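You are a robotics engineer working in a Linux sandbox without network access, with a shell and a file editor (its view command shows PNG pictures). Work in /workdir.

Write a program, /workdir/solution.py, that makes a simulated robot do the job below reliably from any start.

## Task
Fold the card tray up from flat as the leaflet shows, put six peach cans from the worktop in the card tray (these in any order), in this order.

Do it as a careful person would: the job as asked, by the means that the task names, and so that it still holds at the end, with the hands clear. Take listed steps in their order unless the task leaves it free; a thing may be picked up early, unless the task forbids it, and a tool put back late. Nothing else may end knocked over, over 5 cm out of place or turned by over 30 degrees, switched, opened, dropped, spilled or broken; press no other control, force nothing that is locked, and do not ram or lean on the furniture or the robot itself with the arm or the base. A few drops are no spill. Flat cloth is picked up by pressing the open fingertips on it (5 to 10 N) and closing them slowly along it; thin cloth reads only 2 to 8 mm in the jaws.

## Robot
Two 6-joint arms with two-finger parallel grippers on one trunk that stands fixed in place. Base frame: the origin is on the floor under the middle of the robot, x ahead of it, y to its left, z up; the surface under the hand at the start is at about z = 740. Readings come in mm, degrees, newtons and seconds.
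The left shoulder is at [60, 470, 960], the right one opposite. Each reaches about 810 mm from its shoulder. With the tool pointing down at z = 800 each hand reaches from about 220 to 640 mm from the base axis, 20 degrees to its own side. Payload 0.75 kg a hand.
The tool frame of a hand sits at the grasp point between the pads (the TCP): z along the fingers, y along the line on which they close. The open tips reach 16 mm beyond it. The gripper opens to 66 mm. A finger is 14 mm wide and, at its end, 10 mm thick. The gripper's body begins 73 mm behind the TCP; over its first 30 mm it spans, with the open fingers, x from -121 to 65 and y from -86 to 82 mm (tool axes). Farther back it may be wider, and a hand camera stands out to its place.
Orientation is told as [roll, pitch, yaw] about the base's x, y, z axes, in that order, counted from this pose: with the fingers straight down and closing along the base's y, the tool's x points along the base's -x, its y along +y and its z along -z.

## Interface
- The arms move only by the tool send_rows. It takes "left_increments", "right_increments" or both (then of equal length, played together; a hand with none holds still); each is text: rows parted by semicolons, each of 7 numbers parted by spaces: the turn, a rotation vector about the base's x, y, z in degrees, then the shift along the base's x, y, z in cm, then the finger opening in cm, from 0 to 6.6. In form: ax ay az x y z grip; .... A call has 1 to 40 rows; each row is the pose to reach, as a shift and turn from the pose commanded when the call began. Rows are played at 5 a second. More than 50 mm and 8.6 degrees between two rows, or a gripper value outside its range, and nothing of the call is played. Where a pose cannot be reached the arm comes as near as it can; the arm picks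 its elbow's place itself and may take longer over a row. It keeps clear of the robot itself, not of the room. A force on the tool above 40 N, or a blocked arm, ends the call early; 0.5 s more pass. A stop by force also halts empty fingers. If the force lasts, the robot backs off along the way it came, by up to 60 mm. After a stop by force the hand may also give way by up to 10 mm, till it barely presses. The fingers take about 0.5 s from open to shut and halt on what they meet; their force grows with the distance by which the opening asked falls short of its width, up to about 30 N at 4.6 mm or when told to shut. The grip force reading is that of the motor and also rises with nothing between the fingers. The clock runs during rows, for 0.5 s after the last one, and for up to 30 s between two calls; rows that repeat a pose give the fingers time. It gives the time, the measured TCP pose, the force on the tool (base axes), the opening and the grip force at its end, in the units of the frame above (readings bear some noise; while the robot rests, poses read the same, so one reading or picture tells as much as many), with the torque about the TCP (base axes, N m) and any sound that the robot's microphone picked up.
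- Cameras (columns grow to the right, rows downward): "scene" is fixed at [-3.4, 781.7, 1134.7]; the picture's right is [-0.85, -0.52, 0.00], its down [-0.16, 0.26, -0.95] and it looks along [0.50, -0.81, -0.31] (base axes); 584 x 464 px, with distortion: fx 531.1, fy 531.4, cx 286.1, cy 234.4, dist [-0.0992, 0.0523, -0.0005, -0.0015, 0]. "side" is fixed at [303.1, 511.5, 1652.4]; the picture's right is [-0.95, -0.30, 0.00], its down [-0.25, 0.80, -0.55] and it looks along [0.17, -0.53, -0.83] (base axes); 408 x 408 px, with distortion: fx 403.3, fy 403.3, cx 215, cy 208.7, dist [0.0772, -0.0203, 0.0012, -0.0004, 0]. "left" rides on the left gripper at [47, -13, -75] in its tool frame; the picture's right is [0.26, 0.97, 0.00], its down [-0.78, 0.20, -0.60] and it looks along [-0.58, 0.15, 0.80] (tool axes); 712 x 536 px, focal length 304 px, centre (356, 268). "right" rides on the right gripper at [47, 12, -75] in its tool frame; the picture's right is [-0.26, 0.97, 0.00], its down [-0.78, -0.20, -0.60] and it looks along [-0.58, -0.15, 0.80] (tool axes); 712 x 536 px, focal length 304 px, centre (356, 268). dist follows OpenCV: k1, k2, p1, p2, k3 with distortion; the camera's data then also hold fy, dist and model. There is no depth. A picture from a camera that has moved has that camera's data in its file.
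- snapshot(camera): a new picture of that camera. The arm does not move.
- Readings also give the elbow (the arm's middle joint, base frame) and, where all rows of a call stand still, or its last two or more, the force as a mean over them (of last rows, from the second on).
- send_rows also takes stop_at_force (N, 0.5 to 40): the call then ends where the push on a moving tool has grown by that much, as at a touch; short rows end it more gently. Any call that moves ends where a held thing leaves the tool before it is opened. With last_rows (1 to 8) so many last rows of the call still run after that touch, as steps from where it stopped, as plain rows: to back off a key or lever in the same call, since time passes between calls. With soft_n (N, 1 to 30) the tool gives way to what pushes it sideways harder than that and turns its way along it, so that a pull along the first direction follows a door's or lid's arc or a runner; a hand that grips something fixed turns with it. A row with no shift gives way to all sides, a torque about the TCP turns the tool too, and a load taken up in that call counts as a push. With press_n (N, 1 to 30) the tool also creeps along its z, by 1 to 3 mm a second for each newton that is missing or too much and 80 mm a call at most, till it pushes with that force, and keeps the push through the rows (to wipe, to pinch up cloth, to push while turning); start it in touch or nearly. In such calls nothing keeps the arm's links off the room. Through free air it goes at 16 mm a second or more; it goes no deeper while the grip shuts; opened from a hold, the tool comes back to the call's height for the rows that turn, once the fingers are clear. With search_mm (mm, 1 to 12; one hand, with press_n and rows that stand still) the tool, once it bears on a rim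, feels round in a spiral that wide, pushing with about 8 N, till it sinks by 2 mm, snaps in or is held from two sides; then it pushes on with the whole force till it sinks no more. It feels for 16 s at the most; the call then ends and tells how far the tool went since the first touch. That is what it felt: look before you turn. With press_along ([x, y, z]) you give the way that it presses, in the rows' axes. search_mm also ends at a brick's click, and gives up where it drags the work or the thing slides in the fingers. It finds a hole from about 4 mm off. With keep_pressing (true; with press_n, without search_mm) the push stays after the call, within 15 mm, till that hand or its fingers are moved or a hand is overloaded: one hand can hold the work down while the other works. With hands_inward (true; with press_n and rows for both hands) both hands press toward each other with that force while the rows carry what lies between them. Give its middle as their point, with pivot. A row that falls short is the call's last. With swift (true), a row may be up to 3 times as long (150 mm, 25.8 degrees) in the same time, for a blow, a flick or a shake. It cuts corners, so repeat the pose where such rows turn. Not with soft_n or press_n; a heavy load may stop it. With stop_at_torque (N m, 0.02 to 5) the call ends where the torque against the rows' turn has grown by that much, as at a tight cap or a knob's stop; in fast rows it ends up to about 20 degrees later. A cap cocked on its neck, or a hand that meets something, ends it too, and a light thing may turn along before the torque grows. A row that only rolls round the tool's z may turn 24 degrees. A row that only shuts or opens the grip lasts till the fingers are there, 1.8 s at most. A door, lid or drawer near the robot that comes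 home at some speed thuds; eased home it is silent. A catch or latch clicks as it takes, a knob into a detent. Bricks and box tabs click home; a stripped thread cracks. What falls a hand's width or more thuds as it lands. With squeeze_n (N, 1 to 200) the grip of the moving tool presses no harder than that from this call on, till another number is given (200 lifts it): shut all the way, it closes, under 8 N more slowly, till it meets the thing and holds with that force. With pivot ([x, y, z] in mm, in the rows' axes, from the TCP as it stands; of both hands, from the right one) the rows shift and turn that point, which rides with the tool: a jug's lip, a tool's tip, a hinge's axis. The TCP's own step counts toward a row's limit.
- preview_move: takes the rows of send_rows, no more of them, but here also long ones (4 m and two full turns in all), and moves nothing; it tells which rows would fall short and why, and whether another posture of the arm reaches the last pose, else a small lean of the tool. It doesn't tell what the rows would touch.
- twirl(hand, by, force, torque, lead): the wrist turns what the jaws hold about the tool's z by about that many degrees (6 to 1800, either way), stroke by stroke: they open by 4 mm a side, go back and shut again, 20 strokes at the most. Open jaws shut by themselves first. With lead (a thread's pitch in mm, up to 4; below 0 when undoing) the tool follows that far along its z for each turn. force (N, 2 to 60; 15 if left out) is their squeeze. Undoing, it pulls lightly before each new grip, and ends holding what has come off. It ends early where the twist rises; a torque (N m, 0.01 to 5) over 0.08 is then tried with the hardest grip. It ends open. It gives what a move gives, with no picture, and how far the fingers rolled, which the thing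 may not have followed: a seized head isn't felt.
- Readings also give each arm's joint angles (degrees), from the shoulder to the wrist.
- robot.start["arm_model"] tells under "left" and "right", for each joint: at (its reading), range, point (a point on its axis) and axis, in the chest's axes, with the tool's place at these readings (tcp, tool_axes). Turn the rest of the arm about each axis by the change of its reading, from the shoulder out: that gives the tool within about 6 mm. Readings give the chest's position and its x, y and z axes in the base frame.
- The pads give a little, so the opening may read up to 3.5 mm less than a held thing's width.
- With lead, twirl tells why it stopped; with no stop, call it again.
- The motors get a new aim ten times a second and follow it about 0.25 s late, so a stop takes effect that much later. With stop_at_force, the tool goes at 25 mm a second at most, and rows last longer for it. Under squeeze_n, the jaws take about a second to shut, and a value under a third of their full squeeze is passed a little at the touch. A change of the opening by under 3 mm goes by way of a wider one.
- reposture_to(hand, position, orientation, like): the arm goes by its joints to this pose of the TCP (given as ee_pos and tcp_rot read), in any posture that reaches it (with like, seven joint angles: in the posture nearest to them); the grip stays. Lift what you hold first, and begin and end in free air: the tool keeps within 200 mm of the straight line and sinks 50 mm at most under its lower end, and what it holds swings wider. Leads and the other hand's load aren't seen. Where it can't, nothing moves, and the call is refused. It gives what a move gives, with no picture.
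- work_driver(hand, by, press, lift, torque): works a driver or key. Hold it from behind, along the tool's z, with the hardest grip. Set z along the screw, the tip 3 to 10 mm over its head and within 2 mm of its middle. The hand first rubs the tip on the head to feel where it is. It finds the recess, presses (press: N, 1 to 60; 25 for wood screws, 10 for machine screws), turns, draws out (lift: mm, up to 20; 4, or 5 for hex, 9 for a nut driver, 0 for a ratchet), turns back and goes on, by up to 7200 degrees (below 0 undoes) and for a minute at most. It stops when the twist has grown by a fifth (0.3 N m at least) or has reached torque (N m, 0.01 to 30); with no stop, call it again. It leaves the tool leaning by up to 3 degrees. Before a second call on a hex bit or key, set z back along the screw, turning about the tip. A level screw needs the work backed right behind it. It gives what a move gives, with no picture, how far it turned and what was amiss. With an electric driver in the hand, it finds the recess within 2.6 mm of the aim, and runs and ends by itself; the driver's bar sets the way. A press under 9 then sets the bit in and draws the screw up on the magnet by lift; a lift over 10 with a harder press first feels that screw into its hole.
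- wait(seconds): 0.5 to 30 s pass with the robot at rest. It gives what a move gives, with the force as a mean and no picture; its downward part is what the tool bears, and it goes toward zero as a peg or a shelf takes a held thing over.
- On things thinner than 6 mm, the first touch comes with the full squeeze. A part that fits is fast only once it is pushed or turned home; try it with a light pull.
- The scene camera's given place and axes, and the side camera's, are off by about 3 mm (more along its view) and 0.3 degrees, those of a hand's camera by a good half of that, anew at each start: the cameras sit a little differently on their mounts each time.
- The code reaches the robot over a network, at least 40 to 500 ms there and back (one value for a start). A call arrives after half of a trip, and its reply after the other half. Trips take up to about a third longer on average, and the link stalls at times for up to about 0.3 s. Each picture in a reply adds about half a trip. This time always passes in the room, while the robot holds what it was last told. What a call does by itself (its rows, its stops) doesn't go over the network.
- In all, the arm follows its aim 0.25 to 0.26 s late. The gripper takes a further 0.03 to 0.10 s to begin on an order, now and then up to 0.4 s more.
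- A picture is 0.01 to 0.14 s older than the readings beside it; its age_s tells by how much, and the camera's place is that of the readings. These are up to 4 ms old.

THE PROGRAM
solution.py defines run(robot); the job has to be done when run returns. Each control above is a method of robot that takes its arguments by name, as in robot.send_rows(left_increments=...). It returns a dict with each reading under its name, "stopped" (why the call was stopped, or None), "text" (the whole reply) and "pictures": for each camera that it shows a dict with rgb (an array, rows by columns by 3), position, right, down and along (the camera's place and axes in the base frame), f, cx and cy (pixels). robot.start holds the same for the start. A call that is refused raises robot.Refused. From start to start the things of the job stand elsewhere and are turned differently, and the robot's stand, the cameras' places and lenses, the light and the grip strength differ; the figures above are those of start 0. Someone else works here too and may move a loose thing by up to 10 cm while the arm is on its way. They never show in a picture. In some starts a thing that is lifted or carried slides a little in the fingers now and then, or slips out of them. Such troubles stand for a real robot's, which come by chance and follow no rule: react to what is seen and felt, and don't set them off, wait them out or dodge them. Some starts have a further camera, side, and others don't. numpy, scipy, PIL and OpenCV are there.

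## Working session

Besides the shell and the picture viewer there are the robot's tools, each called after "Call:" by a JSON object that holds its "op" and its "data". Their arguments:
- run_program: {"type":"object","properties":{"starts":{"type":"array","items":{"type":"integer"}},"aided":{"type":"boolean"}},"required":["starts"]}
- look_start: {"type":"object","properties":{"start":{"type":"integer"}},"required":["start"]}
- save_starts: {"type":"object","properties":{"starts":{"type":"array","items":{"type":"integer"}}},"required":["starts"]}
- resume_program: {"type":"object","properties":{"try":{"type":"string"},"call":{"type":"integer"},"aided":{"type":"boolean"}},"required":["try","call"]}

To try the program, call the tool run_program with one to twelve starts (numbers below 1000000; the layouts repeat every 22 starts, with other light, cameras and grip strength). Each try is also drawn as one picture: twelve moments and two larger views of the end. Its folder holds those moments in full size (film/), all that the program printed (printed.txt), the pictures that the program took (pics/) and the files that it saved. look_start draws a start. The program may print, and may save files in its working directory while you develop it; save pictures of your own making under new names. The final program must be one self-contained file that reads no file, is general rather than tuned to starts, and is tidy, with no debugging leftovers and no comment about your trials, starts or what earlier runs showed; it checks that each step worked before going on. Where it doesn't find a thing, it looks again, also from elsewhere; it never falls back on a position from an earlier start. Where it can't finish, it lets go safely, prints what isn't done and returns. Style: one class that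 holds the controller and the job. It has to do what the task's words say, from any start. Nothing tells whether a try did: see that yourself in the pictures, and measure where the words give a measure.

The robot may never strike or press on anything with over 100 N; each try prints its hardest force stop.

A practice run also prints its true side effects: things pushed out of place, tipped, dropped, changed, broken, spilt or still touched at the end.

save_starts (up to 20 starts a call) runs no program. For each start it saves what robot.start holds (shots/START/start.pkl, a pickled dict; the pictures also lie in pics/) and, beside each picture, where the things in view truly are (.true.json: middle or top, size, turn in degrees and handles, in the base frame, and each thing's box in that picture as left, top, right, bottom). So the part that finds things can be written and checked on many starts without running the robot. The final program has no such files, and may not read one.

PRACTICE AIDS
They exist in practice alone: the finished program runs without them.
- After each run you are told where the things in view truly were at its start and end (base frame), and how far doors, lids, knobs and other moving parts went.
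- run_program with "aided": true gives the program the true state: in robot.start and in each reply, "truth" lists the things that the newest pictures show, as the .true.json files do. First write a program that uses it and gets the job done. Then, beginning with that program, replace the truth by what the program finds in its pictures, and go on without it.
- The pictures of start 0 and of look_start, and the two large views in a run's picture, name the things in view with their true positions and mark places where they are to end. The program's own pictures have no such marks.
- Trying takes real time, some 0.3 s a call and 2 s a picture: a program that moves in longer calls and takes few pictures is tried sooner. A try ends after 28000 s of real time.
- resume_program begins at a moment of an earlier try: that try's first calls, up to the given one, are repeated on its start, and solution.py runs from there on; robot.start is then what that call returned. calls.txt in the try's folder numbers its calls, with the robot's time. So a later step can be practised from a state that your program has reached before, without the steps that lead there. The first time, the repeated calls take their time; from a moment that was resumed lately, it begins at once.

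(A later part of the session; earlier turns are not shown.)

View /workdir/runs/071_start160/film.png

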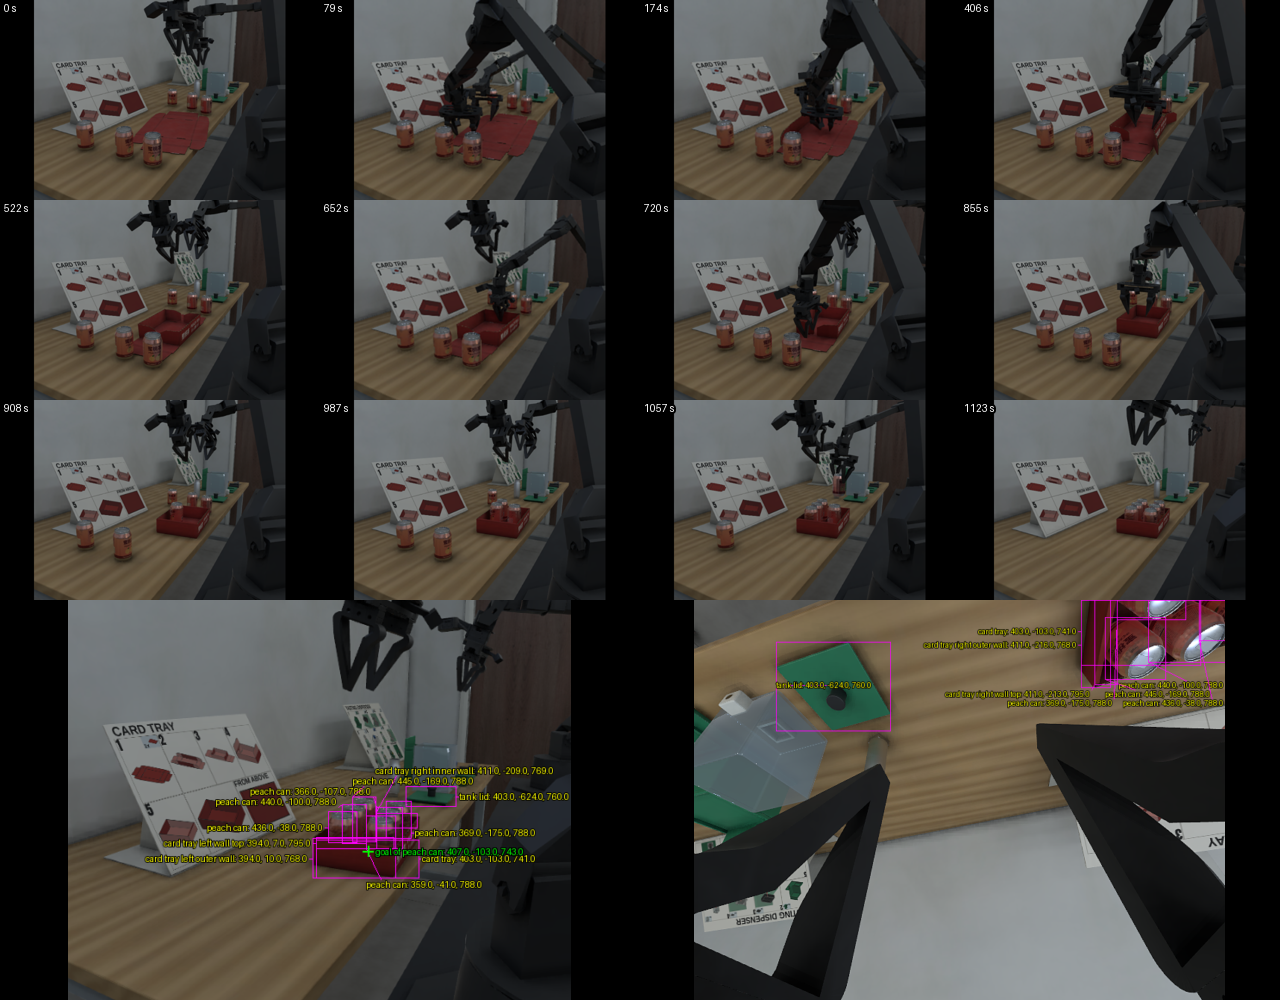

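Call:
{"op": "run_program", "data": {"starts": [161,162,163,164,165,166,167,168,169,170]}}

```text
start 161: the program ran to its end; ended at 1172 s after 516 calls; force stops 1, the hardest at 40 N; side effects: none; picture: runs/072_start161/film.png
truly, at the start (base frame, mm): card tray middle [496.0, 26.0, 741.0], turned -91.0 degrees; peach can middle [359.0, 276.0, 785.0], turned -133.0 degrees; card tray inside top [500.0, 25.0, 743.0], turned -91.0 degrees; peach can middle [641.0, 269.0, 785.0], turned -63.0 degrees; peach can middle [550.0, -295.0, 785.0], turned -149.0 degrees; peach can middle [459.0, 314.0, 785.0], turned -72.0 degrees; peach can middle [373.0, -352.0, 785.0], turned -105.0 degrees; peach can middle [456.0, -316.0, 785.0], turned -74.0 degrees; card tray left front ear middle [396.0, 171.0, 741.0], turned to 0.0 degrees (shut 90.0, open 0.0); card tray right front ear middle [393.0, -118.0, 741.0], turned to 0.0 degrees (shut 90.0, open 0.0); card tray front wall middle [393.0, 27.0, 741.0], turned to 0.0 degrees (shut 90.0, open 0.0); card tray left outer wall middle [498.0, 166.0, 741.0], turned to 0.0 degrees (shut 90.0, open 0.0); card tray left wall top middle [498.0, 195.0, 741.0], turned to 0.0 degrees (shut 90.0, open 0.0); card tray left inner wall middle [498.0, 225.0, 741.0], turned to 0.0 degrees (shut 90.0, open 0.0); card tray right outer wall middle [495.0, -114.0, 741.0], turned to 0.0 degrees (shut 90.0, open 0.0); card tray right wall top middle [494.0, -144.0, 741.0], turned to 0.0 degrees (shut 90.0, open 0.0)
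truly, at the end (base frame, mm): card tray middle [425.0, -18.0, 741.0], turned -91.0 degrees; peach can middle [463.0, -16.0, 788.0], turned 136.0 degrees; card tray inside top [429.0, -18.0, 743.0], turned -91.0 degrees; peach can middle [389.0, -16.0, 788.0], turned -78.0 degrees; peach can middle [463.0, -84.0, 788.0], turned -39.0 degrees; peach can middle [463.0, 51.0, 788.0], turned 168.0 degrees; peach can middle [387.0, -84.0, 788.0], turned -121.0 degrees; peach can middle [391.0, 50.0, 788.0], turned -94.0 degrees; card tray left wall top middle [427.0, 92.0, 795.0], turned to 88.4 degrees (shut 90.0, open 0.0); card tray right wall top middle [423.0, -128.0, 795.0], turned to 89.1 degrees (shut 90.0, open 0.0); card tray left front ear middle [385.0, 93.0, 767.0], turned to 89.6 degrees (shut 90.0, open 0.0); card tray right front ear middle [381.0, -128.0, 767.0], turned to 89.6 degrees (shut 90.0, open 0.0); card tray left outer wall middle [427.0, 95.0, 768.0], turned to 89.4 degrees (shut 90.0, open 0.0); card tray left inner wall middle [427.0, 88.0, 769.0], turned to 90.8 degrees (shut 90.0, open 0.0); card tray right outer wall middle [423.0, -132.0, 768.0], turned to 89.5 degrees (shut 90.0, open 0.0); card tray right inner wall middle [424.0, -125.0, 769.0], turned to 90.1 degrees (shut 90.0, open 0.0)
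truly, parts that move: card tray left front ear turns from 90 (shut) to 0 (open) degrees: 0 at the start, -42.2 to 146.1 on the way, 89.6 at the end; card tray right front ear turns from 90 (shut) to 0 (open) degrees: 0 at the start, -42.2 to 147.9 on the way, 89.6 at the end; card tray front wall turns from 90 (shut) to 0 (open) degrees: 0 at the start, 0 to 150.1 on the way, 89.3 at the end; card tray left outer wall turns from 90 (shut) to 0 (open) degrees: 0 at the start, -0.2 to 90.5 on the way, 89.4 at the end; card tray left wall top turns from 90 (shut) to 0 (open) degrees: 0 at the start, 0 to 98.5 on the way, 88.4 at the end; card tray left inner wall turns from 90 (shut) to 0 (open) degrees: 0 at the start, -0.1 to 109.7 on the way, 90.8 at the end; card tray right outer wall turns from 90 (shut) to 0 (open) degrees: 0 at the start, -0.2 to 90.5 on the way, 89.5 at the end; card tray right wall top turns from 90 (shut) to 0 (open) degrees: 0 at the start, 0 to 98 on the way, 89.1 at the end
Done: the tray is folded and locked, and the six cans stand in it.

start 162: the program ran to its end; ended at 1126 s after 524 calls; force stops 0; side effects: none; picture: runs/072_start162/film.png
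truly, at the start (base frame, mm): card tray middle [440.0, -47.0, 741.0], turned -87.0 degrees; peach can middle [460.0, 247.0, 785.0], turned -90.0 degrees; card tray inside top [444.0, -47.0, 743.0], turned -87.0 degrees; peach can middle [663.0, 231.0, 785.0], turned -5.0 degrees; peach can middle [379.0, 262.0, 785.0], turned -129.0 degrees; peach can middle [453.0, -357.0, 785.0], turned -70.0 degrees; peach can middle [367.0, -326.0, 785.0], turned -115.0 degrees; peach can middle [624.0, -339.0, 785.0], turned -106.0 degrees; card tray right front ear middle [346.0, -196.0, 741.0], turned to 0.0 degrees (shut 90.0, open 0.0); card tray left front ear middle [332.0, 92.0, 741.0], turned to 0.0 degrees (shut 90.0, open 0.0); card tray right outer wall middle [447.0, -187.0, 741.0], turned to 0.0 degrees (shut 90.0, open 0.0); card tray right wall top middle [449.0, -217.0, 741.0], turned to 0.0 degrees (shut 90.0, open 0.0); card tray right inner wall middle [450.0, -246.0, 741.0], turned to 0.0 degrees (shut 90.0, open 0.0); card tray left wall top middle [432.0, 123.0, 741.0], turned to 0.0 degrees (shut 90.0, open 0.0); card tray left inner wall middle [430.0, 152.0, 741.0], turned to 0.0 degrees (shut 90.0, open 0.0); card tray left outer wall middle [433.0, 93.0, 741.0], turned to 0.0 degrees (shut 90.0, open 0.0)
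truly, at the end (base frame, mm): card tray middle [404.0, -70.0, 741.0], turned -91.0 degrees; peach can middle [442.0, -69.0, 788.0], turned -93.0 degrees; card tray inside top [408.0, -70.0, 743.0], turned -91.0 degrees; peach can middle [369.0, -72.0, 788.0], turned 144.0 degrees; peach can middle [438.0, -139.0, 788.0], turned -112.0 degrees; peach can middle [441.0, -6.0, 788.0], turned 179.0 degrees; peach can middle [366.0, -135.0, 788.0], turned -72.0 degrees; peach can middle [368.0, -5.0, 788.0], turned -32.0 degrees; card tray right wall top middle [403.0, -181.0, 795.0], turned to 88.5 degrees (shut 90.0, open 0.0); card tray left wall top middle [406.0, 40.0, 795.0], turned to 89.2 degrees (shut 90.0, open 0.0); card tray left front ear middle [364.0, 40.0, 767.0], turned to 89.6 degrees (shut 90.0, open 0.0); card tray right front ear middle [360.0, -180.0, 767.0], turned to 89.6 degrees (shut 90.0, open 0.0); card tray right outer wall middle [403.0, -184.0, 768.0], turned to 89.4 degrees (shut 90.0, open 0.0); card tray left outer wall middle [406.0, 43.0, 768.0], turned to 89.4 degrees (shut 90.0, open 0.0); card tray right inner wall middle [403.0, -177.0, 769.0], turned to 90.7 degrees (shut 90.0, open 0.0); card tray left inner wall middle [406.0, 36.0, 769.0], turned to 90.0 degrees (shut 90.0, open 0.0)
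truly, parts that move: card tray right front ear turns from 90 (shut) to 0 (open) degrees: 0 at the start, -36.7 to 149.9 on the way, 89.6 at the end; card tray left front ear turns from 90 (shut) to 0 (open) degrees: 0 at the start, -36.7 to 147.2 on the way, 89.6 at the end; card tray right outer wall turns from 90 (shut) to 0 (open) degrees: 0 at the start, -0.2 to 90.9 on the way, 89.4 at the end; card tray right wall top turns from 90 (shut) to 0 (open) degrees: 0 at the start, 0 to 98.1 on the way, 88.5 at the end; card tray right inner wall turns from 90 (shut) to 0 (open) degrees: 0 at the start, 0 to 109.7 on the way, 90.7 at the end; card tray left wall top turns from 90 (shut) to 0 (open) degrees: 0 at the start, -0.1 to 98.4 on the way, 89.2 at the end; card tray left inner wall turns from 90 (shut) to 0 (open) degrees: 0 at the start, -0.1 to 110 on the way, 90 at the end; card tray left outer wall turns from 90 (shut) to 0 (open) degrees: 0 at the start, -0.2 to 90.5 on the way, 89.4 at the end
Done: the tray is folded and locked, and the six cans stand in it.

start 163: the program ran to its end; ended at 1156 s after 514 calls; force stops 0; side effects: none; picture: runs/072_start163/film.png
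truly, at the start (base frame, mm): card tray middle [405.0, -49.0, 741.0], turned -80.0 degrees; peach can middle [563.0, 243.0, 785.0], turned -9.0 degrees; card tray inside top [409.0, -48.0, 743.0], turned -80.0 degrees; peach can middle [401.0, -318.0, 785.0], turned -46.0 degrees; peach can middle [326.0, 300.0, 785.0], turned -140.0 degrees; peach can middle [573.0, -323.0, 785.0], turned -133.0 degrees; peach can middle [415.0, 282.0, 785.0], turned -85.0 degrees; peach can middle [303.0, -346.0, 785.0], turned -117.0 degrees; card tray left inner wall middle [370.0, 147.0, 741.0], turned to 0.0 degrees (shut 90.0, open 0.0); card tray left wall top middle [375.0, 118.0, 741.0], turned to 0.0 degrees (shut 90.0, open 0.0); card tray right inner wall middle [440.0, -245.0, 741.0], turned to 0.0 degrees (shut 90.0, open 0.0); card tray right wall top middle [435.0, -216.0, 741.0], turned to 0.0 degrees (shut 90.0, open 0.0); card tray right outer wall middle [430.0, -187.0, 741.0], turned to 0.0 degrees (shut 90.0, open 0.0); card tray left outer wall middle [380.0, 89.0, 741.0], turned to 0.0 degrees (shut 90.0, open 0.0); card tray right front ear middle [330.0, -209.0, 741.0], turned to 0.0 degrees (shut 90.0, open 0.0); card tray left back ear middle [480.0, 111.0, 741.0], turned to 0.0 degrees (shut 90.0, open 0.0)
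truly, at the end (base frame, mm): card tray middle [419.0, 22.0, 741.0], turned -90.0 degrees; peach can middle [456.0, 19.0, 788.0], turned -23.0 degrees; card tray inside top [423.0, 22.0, 743.0], turned -90.0 degrees; peach can middle [384.0, 18.0, 788.0], turned -156.0 degrees; peach can middle [457.0, -49.0, 788.0], turned 65.0 degrees; peach can middle [456.0, 89.0, 788.0], turned -113.0 degrees; peach can middle [382.0, 87.0, 788.0], turned -32.0 degrees; peach can middle [381.0, -44.0, 788.0], turned -138.0 degrees; card tray left wall top middle [418.0, 132.0, 795.0], turned to 87.5 degrees (shut 90.0, open 0.0); card tray right wall top middle [419.0, -89.0, 795.0], turned to 88.1 degrees (shut 90.0, open 0.0); card tray left front ear middle [376.0, 132.0, 767.0], turned to 89.6 degrees (shut 90.0, open 0.0); card tray right front ear middle [377.0, -88.0, 767.0], turned to 89.6 degrees (shut 90.0, open 0.0); card tray left outer wall middle [418.0, 135.0, 768.0], turned to 89.5 degrees (shut 90.0, open 0.0); card tray right outer wall middle [419.0, -92.0, 768.0], turned to 89.5 degrees (shut 90.0, open 0.0); card tray left inner wall middle [418.0, 128.0, 769.0], turned to 91.7 degrees (shut 90.0, open 0.0); card tray right inner wall middle [419.0, -85.0, 769.0], turned to 91.1 degrees (shut 90.0, open 0.0)
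truly, parts that move: card tray left inner wall turns from 90 (shut) to 0 (open) degrees: 0 at the start, 0 to 109.6 on the way, 91.7 at the end; card tray left wall top turns from 90 (shut) to 0 (open) degrees: 0 at the start, 0 to 98.2 on the way, 87.5 at the end; card tray right inner wall turns from 90 (shut) to 0 (open) degrees: 0 at the start, 0 to 109.3 on the way, 91.1 at the end; card tray right wall top turns from 90 (shut) to 0 (open) degrees: 0 at the start, 0 to 98.3 on the way, 88.1 at the end; card tray right outer wall turns from 90 (shut) to 0 (open) degrees: 0 at the start, -0.1 to 90.5 on the way, 89.5 at the end; card tray left outer wall turns from 90 (shut) to 0 (open) degrees: 0 at the start, -0.2 to 90.5 on the way, 89.5 at the end; card tray right front ear turns from 90 (shut) to 0 (open) degrees: 0 at the start, -49.6 to 148.5 on the way, 89.6 at the end; card tray left back ear turns from 90 (shut) to 0 (open) degrees: 0 at the start, -9.6 to 148.7 on the way, 89.6 at the end
Done: the tray is folded and locked, and the six cans stand in it.

start 164: the program ran to its end; ended at 1160 s after 517 calls; force stops 0; side effects: none; picture: runs/072_start164/film.png
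truly, at the start (base frame, mm): card tray middle [394.0, -21.0, 741.0], turned 85.0 degrees; peach can middle [267.0, 265.0, 785.0], turned -140.0 degrees; card tray inside top [390.0, -21.0, 743.0], turned 85.0 degrees; peach can middle [254.0, -384.0, 785.0], turned -120.0 degrees; peach can middle [468.0, 232.0, 785.0], turned -36.0 degrees; peach can middle [307.0, -300.0, 785.0], turned -98.0 degrees; peach can middle [476.0, -369.0, 785.0], turned -109.0 degrees; peach can middle [366.0, 241.0, 785.0], turned -85.0 degrees; card tray right back ear middle [305.0, 131.0, 741.0], turned to 0.0 degrees (shut 90.0, open 0.0); card tray right outer wall middle [406.0, 118.0, 741.0], turned to 0.0 degrees (shut 90.0, open 0.0); card tray right wall top middle [408.0, 148.0, 741.0], turned to 0.0 degrees (shut 90.0, open 0.0); card tray right inner wall middle [411.0, 177.0, 741.0], turned to 0.0 degrees (shut 90.0, open 0.0); card tray back wall middle [291.0, -13.0, 741.0], turned to 0.0 degrees (shut 90.0, open 0.0); card tray left inner wall middle [377.0, -220.0, 741.0], turned to 0.0 degrees (shut 90.0, open 0.0); card tray left wall top middle [379.0, -191.0, 741.0], turned to 0.0 degrees (shut 90.0, open 0.0); card tray left outer wall middle [382.0, -161.0, 741.0], turned to 0.0 degrees (shut 90.0, open 0.0)
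truly, at the end (base frame, mm): card tray middle [391.0, -100.0, 741.0], turned 95.0 degrees; peach can middle [429.0, -94.0, 788.0], turned -90.0 degrees; card tray inside top [387.0, -100.0, 743.0], turned 95.0 degrees; peach can middle [354.0, -104.0, 788.0], turned 140.0 degrees; peach can middle [429.0, -162.0, 788.0], turned 5.0 degrees; peach can middle [421.0, -29.0, 788.0], turned 179.0 degrees; peach can middle [346.0, -38.0, 788.0], turned 10.0 degrees; peach can middle [358.0, -170.0, 788.0], turned -70.0 degrees; card tray left wall top middle [400.0, -210.0, 795.0], turned to 88.2 degrees (shut 90.0, open 0.0); card tray right wall top middle [382.0, 10.0, 795.0], turned to 88.5 degrees (shut 90.0, open 0.0); ice tube middle [423.0, -620.0, 799.0], turned -75.0 degrees; card tray left back ear middle [358.0, -213.0, 767.0], turned to 89.6 degrees (shut 90.0, open 0.0); tank lid middle [303.0, -624.0, 760.0], turned -90.0 degrees; card tray left outer wall middle [400.0, -213.0, 768.0], turned to 89.5 degrees (shut 90.0, open 0.0); card tray right back ear middle [339.0, 6.0, 767.0], turned to 89.6 degrees (shut 90.0, open 0.0); card tray left inner wall middle [400.0, -206.0, 769.0], turned to 91.0 degrees (shut 90.0, open 0.0)
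truly, parts that move: card tray right back ear turns from 90 (shut) to 0 (open) degrees: 0 at the start, -32.9 to 147.3 on the way, 89.6 at the end; card tray right outer wall turns from 90 (shut) to 0 (open) degrees: 0 at the start, -0.1 to 90.5 on the way, 89.5 at the end; card tray right wall top turns from 90 (shut) to 0 (open) degrees: 0 at the start, 0 to 99.6 on the way, 88.5 at the end; card tray right inner wall turns from 90 (shut) to 0 (open) degrees: 0 at the start, -0.1 to 109.8 on the way, 90.7 at the end; card tray back wall turns from 90 (shut) to 0 (open) degrees: 0 at the start, 0 to 147.9 on the way, 89.2 at the end; card tray left inner wall turns from 90 (shut) to 0 (open) degrees: 0 at the start, -0.1 to 110.2 on the way, 91 at the end; card tray left wall top turns from 90 (shut) to 0 (open) degrees: 0 at the start, 0 to 98.2 on the way, 88.2 at the end; card tray left outer wall turns from 90 (shut) to 0 (open) degrees: 0 at the start, -0.2 to 90.5 on the way, 89.5 at the end
Done: the tray is folded and locked, and the six cans stand in it.

start 165: the program ran to its end; ended at 1288 s after 587 calls; force stops 0; side effects: none; picture: runs/072_start165/film.png
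truly, at the start (base frame, mm): card tray middle [497.0, -76.0, 741.0], turned -60.0 degrees; peach can middle [597.0, -377.0, 785.0], turned -137.0 degrees; card tray inside top [501.0, -74.0, 743.0], turned -60.0 degrees; peach can middle [355.0, 253.0, 785.0], turned -133.0 degrees; peach can middle [445.0, 241.0, 785.0], turned -98.0 degrees; peach can middle [664.0, 193.0, 785.0], turned -32.0 degrees; peach can middle [369.0, -304.0, 785.0], turned -119.0 degrees; peach can middle [457.0, -345.0, 785.0], turned -63.0 degrees; card tray left inner wall middle [399.0, 98.0, 741.0], turned to 0.0 degrees (shut 90.0, open 0.0); card tray left wall top middle [413.0, 72.0, 741.0], turned to 0.0 degrees (shut 90.0, open 0.0); card tray left front ear middle [337.0, -1.0, 741.0], turned to 0.0 degrees (shut 90.0, open 0.0); card tray left outer wall middle [428.0, 46.0, 741.0], turned to 0.0 degrees (shut 90.0, open 0.0); card tray left back ear middle [514.0, 100.0, 741.0], turned to 0.0 degrees (shut 90.0, open 0.0); card tray front wall middle [408.0, -127.0, 741.0], turned to 0.0 degrees (shut 90.0, open 0.0); card tray back wall middle [587.0, -25.0, 741.0], turned to 0.0 degrees (shut 90.0, open 0.0); card tray right front ear middle [480.0, -251.0, 741.0], turned to 0.0 degrees (shut 90.0, open 0.0)
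truly, at the end (base frame, mm): card tray middle [396.0, -80.0, 741.0], turned -90.0 degrees; peach can middle [434.0, -79.0, 788.0], turned 135.0 degrees; card tray inside top [400.0, -80.0, 743.0], turned -90.0 degrees; peach can middle [358.0, -80.0, 788.0], turned -74.0 degrees; peach can middle [433.0, -16.0, 788.0], turned -53.0 degrees; peach can middle [431.0, -145.0, 788.0], turned -24.0 degrees; peach can middle [357.0, -148.0, 788.0], turned -98.0 degrees; peach can middle [359.0, -17.0, 788.0], turned -56.0 degrees; card tray right wall top middle [396.0, -191.0, 795.0], turned to 88.5 degrees (shut 90.0, open 0.0); card tray left wall top middle [395.0, 30.0, 795.0], turned to 88.5 degrees (shut 90.0, open 0.0); card tray right front ear middle [354.0, -191.0, 767.0], turned to 89.6 degrees (shut 90.0, open 0.0); card tray left front ear middle [353.0, 29.0, 767.0], turned to 89.6 degrees (shut 90.0, open 0.0); card tray right outer wall middle [396.0, -194.0, 768.0], turned to 89.5 degrees (shut 90.0, open 0.0); card tray left outer wall middle [395.0, 33.0, 768.0], turned to 89.5 degrees (shut 90.0, open 0.0); card tray right inner wall middle [396.0, -187.0, 769.0], turned to 90.8 degrees (shut 90.0, open 0.0); card tray left inner wall middle [395.0, 26.0, 769.0], turned to 90.7 degrees (shut 90.0, open 0.0)
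truly, parts that move: card tray left inner wall turns from 90 (shut) to 0 (open) degrees: 0 at the start, 0 to 110.5 on the way, 90.7 at the end; card tray left wall top turns from 90 (shut) to 0 (open) degrees: 0 at the start, 0 to 98.9 on the way, 88.5 at the end; card tray left front ear turns from 90 (shut) to 0 (open) degrees: 0 at the start, -37.7 to 148.2 on the way, 89.6 at the end; card tray left outer wall turns from 90 (shut) to 0 (open) degrees: 0 at the start, -0.2 to 90.5 on the way, 89.5 at the end; card tray left back ear turns from 90 (shut) to 0 (open) degrees: 0 at the start, -13.2 to 146.6 on the way, 89.6 at the end; card tray front wall turns from 90 (shut) to 0 (open) degrees: 0 at the start, 0 to 149 on the way, 89.1 at the end; card tray back wall turns from 90 (shut) to 0 (open) degrees: 0 at the start, 0 to 146.9 on the way, 87.1 at the end; card tray right front ear turns from 90 (shut) to 0 (open) degrees: 0 at the start, -37.7 to 148.7 on the way, 89.6 at the end
Done: the tray is folded and locked, and the six cans stand in it.

start 166: the program ran to its end; ended at 1192 s after 522 calls; force stops 0; side effects: none; picture: runs/072_start166/film.png
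truly, at the start (base frame, mm): card tray middle [477.0, -9.0, 741.0], turned 107.0 degrees; peach can middle [683.0, 315.0, 785.0], turned -39.0 degrees; card tray inside top [473.0, -10.0, 743.0], turned 107.0 degrees; peach can middle [418.0, 288.0, 785.0], turned -147.0 degrees; peach can middle [421.0, -342.0, 785.0], turned -134.0 degrees; peach can middle [653.0, -303.0, 785.0], turned -148.0 degrees; peach can middle [508.0, 271.0, 785.0], turned -84.0 degrees; peach can middle [510.0, -297.0, 785.0], turned -67.0 degrees; card tray left back ear middle [422.0, -176.0, 741.0], turned to 0.0 degrees (shut 90.0, open 0.0); card tray left wall top middle [527.0, -171.0, 741.0], turned to 0.0 degrees (shut 90.0, open 0.0); card tray left outer wall middle [518.0, -142.0, 741.0], turned to 0.0 degrees (shut 90.0, open 0.0); card tray left inner wall middle [536.0, -199.0, 741.0], turned to 0.0 degrees (shut 90.0, open 0.0); card tray back wall middle [379.0, -39.0, 741.0], turned to 0.0 degrees (shut 90.0, open 0.0); card tray right back ear middle [338.0, 99.0, 741.0], turned to 0.0 degrees (shut 90.0, open 0.0); card tray right wall top middle [427.0, 154.0, 741.0], turned to 0.0 degrees (shut 90.0, open 0.0); card tray right outer wall middle [436.0, 125.0, 741.0], turned to 0.0 degrees (shut 90.0, open 0.0)
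truly, at the end (base frame, mm): card tray middle [434.0, -62.0, 741.0], turned 94.0 degrees; peach can middle [470.0, -58.0, 788.0], turned 116.0 degrees; card tray inside top [430.0, -62.0, 743.0], turned 94.0 degrees; peach can middle [397.0, -63.0, 788.0], turned -109.0 degrees; peach can middle [466.0, 4.0, 788.0], turned -162.0 degrees; peach can middle [472.0, -125.0, 788.0], turned -28.0 degrees; peach can middle [399.0, -132.0, 788.0], turned -112.0 degrees; peach can middle [391.0, 1.0, 788.0], turned -77.0 degrees; card tray right wall top middle [426.0, 48.0, 795.0], turned to 87.8 degrees (shut 90.0, open 0.0); card tray left wall top middle [442.0, -172.0, 795.0], turned to 88.4 degrees (shut 90.0, open 0.0); card tray left back ear middle [400.0, -175.0, 767.0], turned to 89.6 degrees (shut 90.0, open 0.0); card tray right back ear middle [384.0, 45.0, 767.0], turned to 89.6 degrees (shut 90.0, open 0.0); card tray right outer wall middle [425.0, 51.0, 768.0], turned to 89.5 degrees (shut 90.0, open 0.0); card tray right inner wall middle [426.0, 44.0, 769.0], turned to 91.4 degrees (shut 90.0, open 0.0); card tray left outer wall middle [442.0, -175.0, 768.0], turned to 89.5 degrees (shut 90.0, open 0.0); tank lid middle [453.0, -574.0, 760.0], turned -90.0 degrees
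truly, parts that move: card tray left back ear turns from 90 (shut) to 0 (open) degrees: 0 at the start, -27.9 to 150.4 on the way, 89.6 at the end; card tray left wall top turns from 90 (shut) to 0 (open) degrees: 0 at the start, 0 to 98.4 on the way, 88.4 at the end; card tray left outer wall turns from 90 (shut) to 0 (open) degrees: 0 at the start, -0.1 to 90.7 on the way, 89.5 at the end; card tray left inner wall turns from 90 (shut) to 0 (open) degrees: 0 at the start, 0 to 109.8 on the way, 90.8 at the end; card tray back wall turns from 90 (shut) to 0 (open) degrees: 0 at the start, 0 to 146.7 on the way, 89.8 at the end; card tray right back ear turns from 90 (shut) to 0 (open) degrees: 0 at the start, -27.9 to 147.3 on the way, 89.6 at the end; card tray right wall top turns from 90 (shut) to 0 (open) degrees: 0 at the start, 0 to 98.7 on the way, 87.8 at the end; card tray right outer wall turns from 90 (shut) to 0 (open) degrees: 0 at the start, -0.2 to 90.5 on the way, 89.5 at the end
Done: the tray is folded and locked, and the six cans stand in it.

start 167: the program ran to its end; ended at 1372 s after 539 calls; force stops 1, the hardest at 40 N; side effects: none; picture: runs/072_start167/film.png
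truly, at the start (base frame, mm): card tray middle [440.0, -53.0, 741.0], turned -108.0 degrees; peach can middle [329.0, 338.0, 785.0], turned -143.0 degrees; card tray inside top [444.0, -54.0, 743.0], turned -108.0 degrees; peach can middle [410.0, 297.0, 785.0], turned -90.0 degrees; peach can middle [408.0, -346.0, 785.0], turned -60.0 degrees; peach can middle [306.0, -328.0, 785.0], turned -115.0 degrees; peach can middle [568.0, 239.0, 785.0], turned -45.0 degrees; peach can middle [508.0, -344.0, 785.0], turned -132.0 degrees; card tray left front ear middle [389.0, 116.0, 741.0], turned to 0.0 degrees (shut 90.0, open 0.0); card tray front wall middle [342.0, -20.0, 741.0], turned to 0.0 degrees (shut 90.0, open 0.0); card tray left outer wall middle [484.0, 80.0, 741.0], turned to 0.0 degrees (shut 90.0, open 0.0); card tray left wall top middle [493.0, 109.0, 741.0], turned to 0.0 degrees (shut 90.0, open 0.0); card tray left inner wall middle [502.0, 137.0, 741.0], turned to 0.0 degrees (shut 90.0, open 0.0); card tray right front ear middle [298.0, -158.0, 741.0], turned to 0.0 degrees (shut 90.0, open 0.0); card tray right outer wall middle [396.0, -186.0, 741.0], turned to 0.0 degrees (shut 90.0, open 0.0); card tray right wall top middle [387.0, -214.0, 741.0], turned to 0.0 degrees (shut 90.0, open 0.0)
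truly, at the end (base frame, mm): card tray middle [398.0, -5.0, 741.0], turned -90.0 degrees; peach can middle [437.0, -3.0, 788.0], turned -97.0 degrees; card tray inside top [402.0, -5.0, 743.0], turned -90.0 degrees; peach can middle [362.0, -7.0, 788.0], turned -158.0 degrees; peach can middle [432.0, -72.0, 788.0], turned 56.0 degrees; peach can middle [435.0, 59.0, 788.0], turned -120.0 degrees; peach can middle [361.0, -70.0, 788.0], turned -100.0 degrees; peach can middle [360.0, 61.0, 788.0], turned -69.0 degrees; card tray left wall top middle [398.0, 105.0, 795.0], turned to 89.1 degrees (shut 90.0, open 0.0); card tray right wall top middle [398.0, -115.0, 795.0], turned to 88.7 degrees (shut 90.0, open 0.0); card tray left front ear middle [356.0, 105.0, 767.0], turned to 89.6 degrees (shut 90.0, open 0.0); card tray right front ear middle [356.0, -115.0, 767.0], turned to 89.6 degrees (shut 90.0, open 0.0); card tray left outer wall middle [398.0, 108.0, 768.0], turned to 89.5 degrees (shut 90.0, open 0.0); card tray left inner wall middle [398.0, 101.0, 769.0], turned to 90.1 degrees (shut 90.0, open 0.0); card tray right outer wall middle [398.0, -119.0, 768.0], turned to 89.5 degrees (shut 90.0, open 0.0); card tray right inner wall middle [398.0, -111.0, 769.0], turned to 90.6 degrees (shut 90.0, open 0.0)
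truly, parts that move: card tray left front ear turns from 90 (shut) to 0 (open) degrees: 0 at the start, -36.2 to 147.6 on the way, 89.6 at the end; card tray front wall turns from 90 (shut) to 0 (open) degrees: 0 at the start, 0 to 148.6 on the way, 90.2 at the end; card tray left outer wall turns from 90 (shut) to 0 (open) degrees: 0 at the start, -0.2 to 90.5 on the way, 89.5 at the end; card tray left wall top turns from 90 (shut) to 0 (open) degrees: 0 at the start, 0 to 98.1 on the way, 89.1 at the end; card tray left inner wall turns from 90 (shut) to 0 (open) degrees: 0 at the start, 0 to 110.1 on the way, 90.1 at the end; card tray right front ear turns from 90 (shut) to 0 (open) degrees: 0 at the start, -36.2 to 150.1 on the way, 89.6 at the end; card tray right outer wall turns from 90 (shut) to 0 (open) degrees: 0 at the start, -0.1 to 90.5 on the way, 89.5 at the end; card tray right wall top turns from 90 (shut) to 0 (open) degrees: 0 at the start, 0 to 98.8 on the way, 88.7 at the end
Done: the tray is folded and locked, and the six cans stand in it.

start 168: the program ran to its end; ended at 1139 s after 510 calls; force stops 0; side effects: none; picture: runs/072_start168/film.png
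truly, at the start (base frame, mm): card tray middle [407.0, 50.0, 741.0], turned 86.0 degrees; peach can middle [609.0, 233.0, 785.0], turned -50.0 degrees; card tray inside top [403.0, 50.0, 743.0], turned 86.0 degrees; peach can middle [502.0, -295.0, 785.0], turned -132.0 degrees; peach can middle [319.0, -343.0, 785.0], turned -137.0 degrees; peach can middle [303.0, 275.0, 785.0], turned -138.0 degrees; peach can middle [403.0, 326.0, 785.0], turned -110.0 degrees; peach can middle [407.0, -306.0, 785.0], turned -93.0 degrees; card tray back wall middle [304.0, 56.0, 741.0], turned to 0.0 degrees (shut 90.0, open 0.0); card tray left back ear middle [297.0, -88.0, 741.0], turned to 0.0 degrees (shut 90.0, open 0.0); card tray right back ear middle [315.0, 200.0, 741.0], turned to 0.0 degrees (shut 90.0, open 0.0); card tray left wall top middle [397.0, -120.0, 741.0], turned to 0.0 degrees (shut 90.0, open 0.0); card tray left outer wall middle [398.0, -90.0, 741.0], turned to 0.0 degrees (shut 90.0, open 0.0); card tray left inner wall middle [395.0, -149.0, 741.0], turned to 0.0 degrees (shut 90.0, open 0.0); card tray right outer wall middle [416.0, 189.0, 741.0], turned to 0.0 degrees (shut 90.0, open 0.0); card tray right wall top middle [418.0, 219.0, 741.0], turned to 0.0 degrees (shut 90.0, open 0.0)
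truly, at the end (base frame, mm): card tray middle [420.0, -14.0, 741.0], turned 90.0 degrees; peach can middle [457.0, -15.0, 788.0], turned -46.0 degrees; card tray inside top [416.0, -14.0, 743.0], turned 90.0 degrees; peach can middle [383.0, -15.0, 788.0], turned -136.0 degrees; peach can middle [458.0, 53.0, 788.0], turned 123.0 degrees; peach can middle [455.0, -82.0, 788.0], turned 18.0 degrees; peach can middle [381.0, -81.0, 788.0], turned -106.0 degrees; peach can middle [383.0, 53.0, 788.0], turned -76.0 degrees; card tray left wall top middle [419.0, -124.0, 795.0], turned to 88.5 degrees (shut 90.0, open 0.0); card tray right wall top middle [421.0, 96.0, 795.0], turned to 88.8 degrees (shut 90.0, open 0.0); card tray left back ear middle [377.0, -124.0, 767.0], turned to 89.6 degrees (shut 90.0, open 0.0); card tray right back ear middle [379.0, 96.0, 767.0], turned to 89.6 degrees (shut 90.0, open 0.0); card tray left outer wall middle [419.0, -128.0, 768.0], turned to 89.5 degrees (shut 90.0, open 0.0); card tray right outer wall middle [421.0, 99.0, 768.0], turned to 89.4 degrees (shut 90.0, open 0.0); card tray left inner wall middle [419.0, -121.0, 769.0], turned to 90.7 degrees (shut 90.0, open 0.0); tank lid middle [353.0, -574.0, 760.0], turned -90.0 degrees
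truly, parts that move: card tray back wall turns from 90 (shut) to 0 (open) degrees: 0 at the start, 0 to 148.1 on the way, 89.5 at the end; card tray left back ear turns from 90 (shut) to 0 (open) degrees: 0 at the start, -33.8 to 150.5 on the way, 89.6 at the end; card tray right back ear turns from 90 (shut) to 0 (open) degrees: 0 at the start, -33.8 to 146.1 on the way, 89.6 at the end; card tray left wall top turns from 90 (shut) to 0 (open) degrees: 0 at the start, 0 to 98.6 on the way, 88.5 at the end; card tray left outer wall turns from 90 (shut) to 0 (open) degrees: 0 at the start, -0.1 to 90.9 on the way, 89.5 at the end; card tray left inner wall turns from 90 (shut) to 0 (open) degrees: 0 at the start, 0 to 109.8 on the way, 90.7 at the end; card tray right outer wall turns from 90 (shut) to 0 (open) degrees: 0 at the start, -0.1 to 90.5 on the way, 89.4 at the end; card tray right wall top turns from 90 (shut) to 0 (open) degrees: 0 at the start, 0 to 98.6 on the way, 88.8 at the end
Done: the tray is folded and locked, and the six cans stand in it.

start 169: the program ran to its end; ended at 1251 s after 530 calls; force stops 0; side effects: none; picture: runs/072_start169/film.png
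truly, at the start (base frame, mm): card tray middle [426.0, -37.0, 741.0], turned -82.0 degrees; peach can middle [399.0, -359.0, 785.0], turned -63.0 degrees; card tray inside top [430.0, -37.0, 743.0], turned -82.0 degrees; peach can middle [310.0, -382.0, 785.0], turned -109.0 degrees; peach can middle [540.0, -335.0, 785.0], turned -132.0 degrees; peach can middle [402.0, 271.0, 785.0], turned -69.0 degrees; peach can middle [314.0, 264.0, 785.0], turned -133.0 degrees; peach can middle [579.0, 271.0, 785.0], turned -44.0 degrees; card tray right front ear middle [344.0, -194.0, 741.0], turned to 0.0 degrees (shut 90.0, open 0.0); card tray left front ear middle [306.0, 92.0, 741.0], turned to 0.0 degrees (shut 90.0, open 0.0); card tray front wall middle [324.0, -51.0, 741.0], turned to 0.0 degrees (shut 90.0, open 0.0); card tray right outer wall middle [445.0, -176.0, 741.0], turned to 0.0 degrees (shut 90.0, open 0.0); card tray right wall top middle [449.0, -206.0, 741.0], turned to 0.0 degrees (shut 90.0, open 0.0); card tray left outer wall middle [408.0, 102.0, 741.0], turned to 0.0 degrees (shut 90.0, open 0.0); card tray right inner wall middle [452.0, -235.0, 741.0], turned to 0.0 degrees (shut 90.0, open 0.0); card tray left wall top middle [404.0, 131.0, 741.0], turned to 0.0 degrees (shut 90.0, open 0.0)
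truly, at the end (base frame, mm): card tray middle [388.0, -70.0, 741.0], turned -91.0 degrees; peach can middle [427.0, -68.0, 788.0], turned -80.0 degrees; card tray inside top [392.0, -70.0, 743.0], turned -91.0 degrees; peach can middle [353.0, -68.0, 788.0], turned 137.0 degrees; peach can middle [425.0, -136.0, 788.0], turned -26.0 degrees; peach can middle [424.0, -5.0, 788.0], turned -175.0 degrees; peach can middle [349.0, -137.0, 788.0], turned -100.0 degrees; peach can middle [351.0, -4.0, 788.0], turned -72.0 degrees; card tray right wall top middle [387.0, -181.0, 795.0], turned to 88.5 degrees (shut 90.0, open 0.0); card tray left wall top middle [389.0, 40.0, 795.0], turned to 89.2 degrees (shut 90.0, open 0.0); card tray right front ear middle [345.0, -180.0, 767.0], turned to 89.6 degrees (shut 90.0, open 0.0); card tray left front ear middle [347.0, 40.0, 767.0], turned to 89.6 degrees (shut 90.0, open 0.0); card tray right outer wall middle [387.0, -184.0, 768.0], turned to 89.5 degrees (shut 90.0, open 0.0); card tray left outer wall middle [389.0, 43.0, 768.0], turned to 89.5 degrees (shut 90.0, open 0.0); card tray right inner wall middle [387.0, -177.0, 769.0], turned to 90.7 degrees (shut 90.0, open 0.0); card tray left inner wall middle [389.0, 36.0, 769.0], turned to 90.0 degrees (shut 90.0, open 0.0)
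truly, parts that move: card tray right front ear turns from 90 (shut) to 0 (open) degrees: 0 at the start, -37.5 to 150 on the way, 89.6 at the end; card tray left front ear turns from 90 (shut) to 0 (open) degrees: 0 at the start, -37.5 to 148.7 on the way, 89.6 at the end; card tray front wall turns from 90 (shut) to 0 (open) degrees: 0 at the start, 0 to 148.9 on the way, 90.5 at the end; card tray right outer wall turns from 90 (shut) to 0 (open) degrees: 0 at the start, -0.2 to 90.7 on the way, 89.5 at the end; card tray right wall top turns from 90 (shut) to 0 (open) degrees: 0 at the start, 0 to 97.7 on the way, 88.5 at the end; card tray left outer wall turns from 90 (shut) to 0 (open) degrees: 0 at the start, -0.1 to 90.5 on the way, 89.5 at the end; card tray right inner wall turns from 90 (shut) to 0 (open) degrees: 0 at the start, -1.3 to 109.9 on the way, 90.7 at the end; card tray left wall top turns from 90 (shut) to 0 (open) degrees: 0 at the start, 0 to 98.7 on the way, 89.2 at the end
Done: the tray is folded and locked, and the six cans stand in it.

start 170: the program ran to its end; ended at 1666 s after 909 calls; force stops 0; side effects: none; picture: runs/072_start170/film.png
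truly, at the start (base frame, mm): card tray middle [438.0, 41.0, 741.0], turned -132.0 degrees; peach can middle [272.0, 355.0, 785.0], turned -134.0 degrees; card tray inside top [441.0, 38.0, 743.0], turned -132.0 degrees; peach can middle [371.0, 298.0, 785.0], turned -67.0 degrees; peach can middle [267.0, -338.0, 785.0], turned -95.0 degrees; peach can middle [280.0, 269.0, 785.0], turned -87.0 degrees; peach can middle [342.0, -311.0, 785.0], turned -82.0 degrees; peach can middle [459.0, -322.0, 785.0], turned -113.0 degrees; card tray right inner wall middle [305.0, -108.0, 741.0], turned to 0.0 degrees (shut 90.0, open 0.0); card tray right wall top middle [325.0, -86.0, 741.0], turned to 0.0 degrees (shut 90.0, open 0.0); card tray right outer wall middle [345.0, -64.0, 741.0], turned to 0.0 degrees (shut 90.0, open 0.0); card tray right back ear middle [418.0, -135.0, 741.0], turned to 0.0 degrees (shut 90.0, open 0.0); card tray front wall middle [361.0, 110.0, 741.0], turned to 0.0 degrees (shut 90.0, open 0.0); card tray right front ear middle [266.0, 1.0, 741.0], turned to 0.0 degrees (shut 90.0, open 0.0); card tray back wall middle [515.0, -28.0, 741.0], turned to 0.0 degrees (shut 90.0, open 0.0); card tray left front ear middle [458.0, 216.0, 741.0], turned to 0.0 degrees (shut 90.0, open 0.0)
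truly, at the end (base frame, mm): card tray middle [427.0, -1.0, 741.0], turned -90.0 degrees; peach can middle [261.0, -458.0, 767.0], turned 110.0 degrees; card tray inside top [431.0, -1.0, 743.0], turned -90.0 degrees; peach can middle [465.0, 0.0, 788.0], turned -75.0 degrees; peach can middle [392.0, -2.0, 788.0], turned -94.0 degrees; peach can middle [463.0, -68.0, 788.0], turned -140.0 degrees; peach can middle [463.0, 66.0, 788.0], turned -174.0 degrees; peach can middle [389.0, -67.0, 788.0], turned -86.0 degrees; card tray right wall top middle [427.0, -112.0, 795.0], turned to 88.4 degrees (shut 90.0, open 0.0); card tray left wall top middle [427.0, 109.0, 795.0], turned to 88.4 degrees (shut 90.0, open 0.0); card tray right front ear middle [384.0, -111.0, 767.0], turned to 89.6 degrees (shut 90.0, open 0.0); card tray right outer wall middle [427.0, -115.0, 768.0], turned to 89.4 degrees (shut 90.0, open 0.0); card tray left front ear middle [385.0, 109.0, 767.0], turned to 89.6 degrees (shut 90.0, open 0.0); card tray right inner wall middle [427.0, -108.0, 769.0], turned to 90.8 degrees (shut 90.0, open 0.0); card tray left outer wall middle [428.0, 112.0, 768.0], turned to 89.4 degrees (shut 90.0, open 0.0); card tray left inner wall middle [427.0, 105.0, 769.0], turned to 90.9 degrees (shut 90.0, open 0.0)
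truly, parts that move: card tray right inner wall turns from 90 (shut) to 0 (open) degrees: 0 at the start, 0 to 109.7 on the way, 90.8 at the end; card tray right wall top turns from 90 (shut) to 0 (open) degrees: 0 at the start, 0 to 98.5 on the way, 88.4 at the end; card tray right outer wall turns from 90 (shut) to 0 (open) degrees: 0 at the start, -0.1 to 90.8 on the way, 89.4 at the end; card tray right back ear turns from 90 (shut) to 0 (open) degrees: 0 at the start, -9.4 to 151.8 on the way, 89.6 at the end; card tray front wall turns from 90 (shut) to 0 (open) degrees: 0 at the start, 0 to 149.7 on the way, 88.9 at the end; card tray right front ear turns from 90 (shut) to 0 (open) degrees: 0 at the start, -40.6 to 148.9 on the way, 89.6 at the end; card tray back wall turns from 90 (shut) to 0 (open) degrees: 0 at the start, 0 to 143.9 on the way, 86.3 at the end; card tray left front ear turns from 90 (shut) to 0 (open) degrees: 0 at the start, -40.6 to 145.5 on the way, 89.6 at the end
Not done (recover was tried 14 times: no hand can get at the fallen can): the tray is folded, and 1 of the cans are not in it.
```

```bash
cd /workdir; cd runs/072_start170; head -5 calls.txt | cut -c1-250; grep -nE "stop|thud|left the|heard" calls.txt | cut -c1-220 | head -20; ls pics | wc -l; ls pics | tail -5; for r in 161 167; do grep -E "stop|thud|left the" ../072_start$r/calls.txt | cut -c1-220; done
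```

```text
1 1.9 s reposture_to
2 3.6 s reposture_to
3 3.6 s snapshot
4 9.3 s send_rows
5 9.4 s snapshot
768
926_left.png
927_right.json
927_right.png
929_right.json
929_right.png
```

View /workdir/runs/072_start170/film.png

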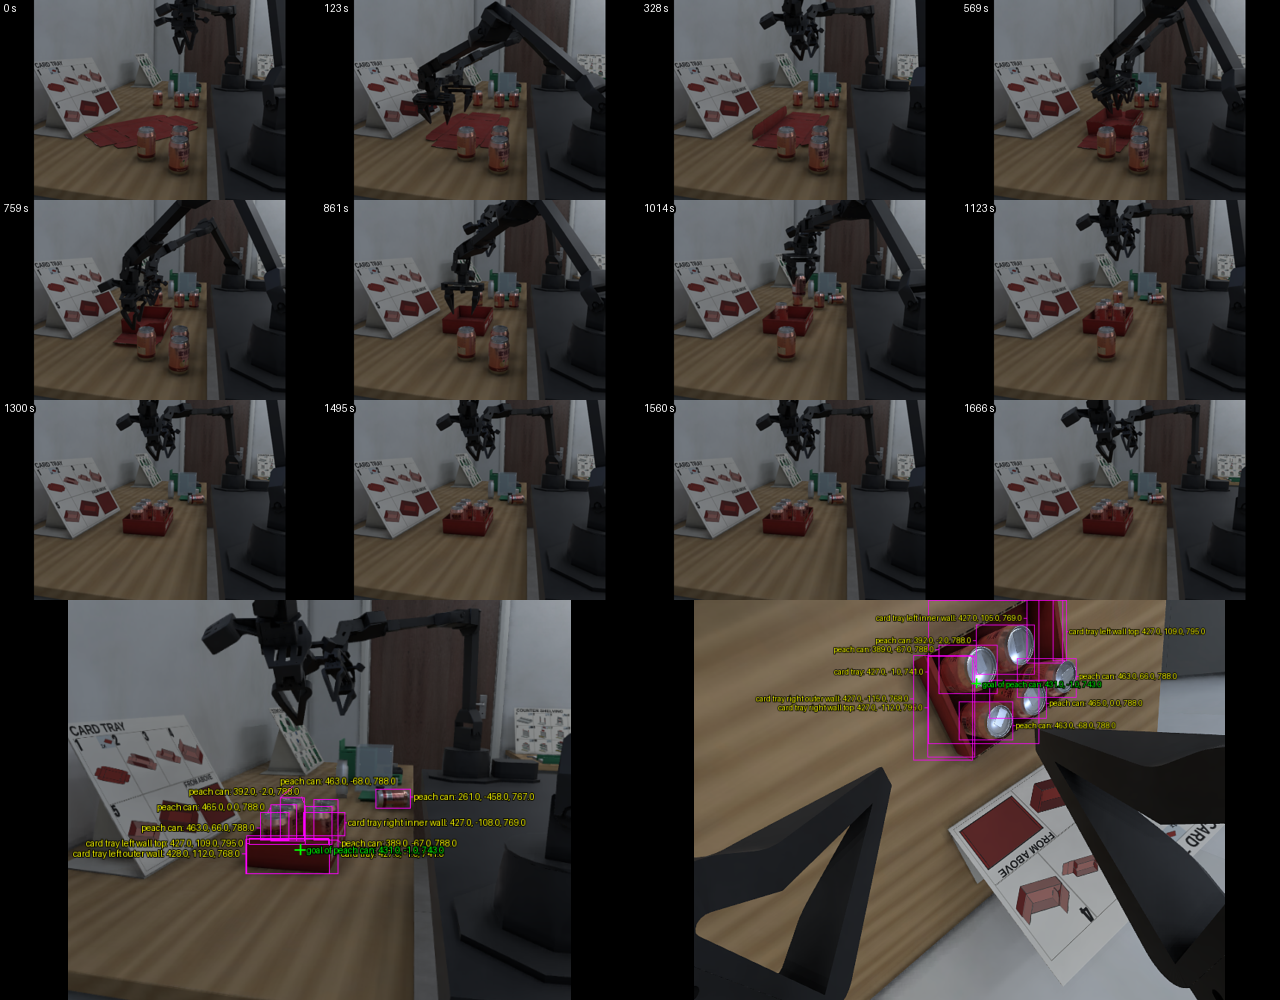

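```bash
cd /workdir/runs/072_start170; awk '$2>880 && $2<1030' calls.txt | awk '{printf "%s:%s:%s ", $1,$2,substr($4,1,4)}'; echo; ls pics | grep png | awk -F_ '$1>395 && $1<480' | tr '\n' ' '; cat pics/929_right.json | head -c 600
```

```text
317:881.5:send 318:881.8:snap 319:882.1:snap 320:885.2:send 321:885.2:snap 322:885.6:snap 323:888.1:send 324:888.2:snap 325:888.5:snap 326:896.0:prev 327:896.3:prev 328:896.6:prev 329:896.9:prev 330:897.2:prev 331:897.2:prev 332:900.7:send 333:900.7:snap 334:902.0:send 335:902.1:snap 336:903.8:send 337:905.8:send 338:907.1:send 339:909.9:send 340:911.3:send 341:912.6:send 342:913.5:repo 343:914.3:repo 344:917.8:send 345:917.9:snap 346:918.1:snap 347:918.5:snap 348:923.9:send 349:924.0:snap 350:924.4:snap 351:926.7:send 352:926.7:snap 353:927.1:snap 354:930.2:send 355:930.2:snap 356:930.6:snap 357:933.2:send 358:933.3:snap 359:933.7:snap 360:940.7:prev 361:941.1:prev 362:941.4:prev 363:941.8:prev 364:947.4:send 365:947.4:snap 366:948.8:send 367:948.8:snap 368:950.3:send 369:952.3:send 370:953.9:send 371:955.9:send 372:961.2:send 373:961.2:snap 374:961.5:snap 375:963.3:send 376:965.1:send 377:966.7:send 378:968.1:send 379:969.3:send 380:970.5:send 381:973.1:send 382:976.4:send 383:976.4:snap 384:976.7:snap 385:977.0:snap 386:981.6:send 387:981.6:snap 388:982.0:snap 389:984.3:send 390:984.4:snap 391:984.8:snap 392:987.6:send 393:987.6:snap 394:988.0:snap 395:990.5:send 396:990.6:snap 397:991.0:snap 398:996.7:prev 399:997.0:prev 400:997.3:prev 401:997.6:prev 402:1000.9:send 403:1001.0:snap 404:1002.2:send 405:1002.3:snap 406:1003.8:send 407:1005.8:send 408:1007.4:send 409:1009.4:send 410:1013.5:send 411:1013.6:snap 412:1013.8:snap 413:1016.3:send 414:1018.1:send 415:1019.6:send 416:1021.0:send 417:1022.2:send 418:1023.4:send 419:1026.6:send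 420:1029.7:send 421:1029.7:snap 
398_left.png 400_left.png 406_scene.png 407_right.png 416_scene.png 417_left.png 418_right.png 420_left.png 421_right.png 423_left.png 424_right.png 426_left.png 427_right.png 429_left.png 430_right.png 436_left.png 438_left.png 444_scene.png 445_right.png 454_scene.png 455_left.png 456_right.png 458_left.png 459_right.png 461_left.png 462_right.png 464_left.png 465_right.png 467_left.png 468_right.png 473_right.png 475_right.png {"position": [185.7, -445.6, 961.3], "right": [0.2437, 0.9582, 0.15], "down": [0.4966, -0.2561, 0.8294], "along": [0.8331, -0.1276, -0.5382], "f": 303.9, "cx": 356.0, "cy": 268.0, "age_s": 0.022}
```

```bash
cd /workdir/runs/072_start170; ls pics | grep png | awk -F_ '$1>335 && $1<385' | tr '\n' ' '; cat > /workdir/tools/pm.py <<'E'
import sys,glob,cv2,numpy as np
d=sorted(glob.glob(f'/workdir/runs/{sys.argv[1]}*'))[-1]; cols,w=int(sys.argv[2]),int(sys.argv[3]); ims=[]
for n in sys.argv[4:]:
    f=glob.glob(f'{d}/pics/{int(n):03d}_*.png')[0]; im=cv2.resize((255*(cv2.imread(f)/255.)**.7).astype(np.uint8),(w,w*3//4),interpolation=cv2.INTER_AREA)
    cv2.putText(im,f.split('/')[-1],(4,14),0,.5,(0,255,255),1); ims.append(im)
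while len(ims)%cols: ims.append(ims[0]*0)
cv2.imwrite('/workdir/v/a.png',np.vstack([np.hstack(ims[i:i+cols]) for i in range(0,len(ims),cols)]))
E
```

```text
336_right.png 338_scene.png 339_left.png 343_scene.png 344_left.png 345_right.png 347_left.png 348_right.png 350_left.png 351_right.png 353_left.png 354_right.png 356_left.png 357_right.png 365_right.png 367_right.png 378_scene.png 379_left.png 380_right.png 382_left.png 383_right.png 
```

```bash
cd /workdir; python3 tools/pm.py 072_start170 3 440 354 357 365 367 378 383 386 389 929; ls runs/072_start170/film
```

```text
00_0s.png
01_123s.png
02_328s.png
03_569s.png
04_759s.png
05_861s.png
06_1014s.png
07_1123s.png
08_1300s.png
09_1495s.png
10_1560s.png
11_1666s.png
```

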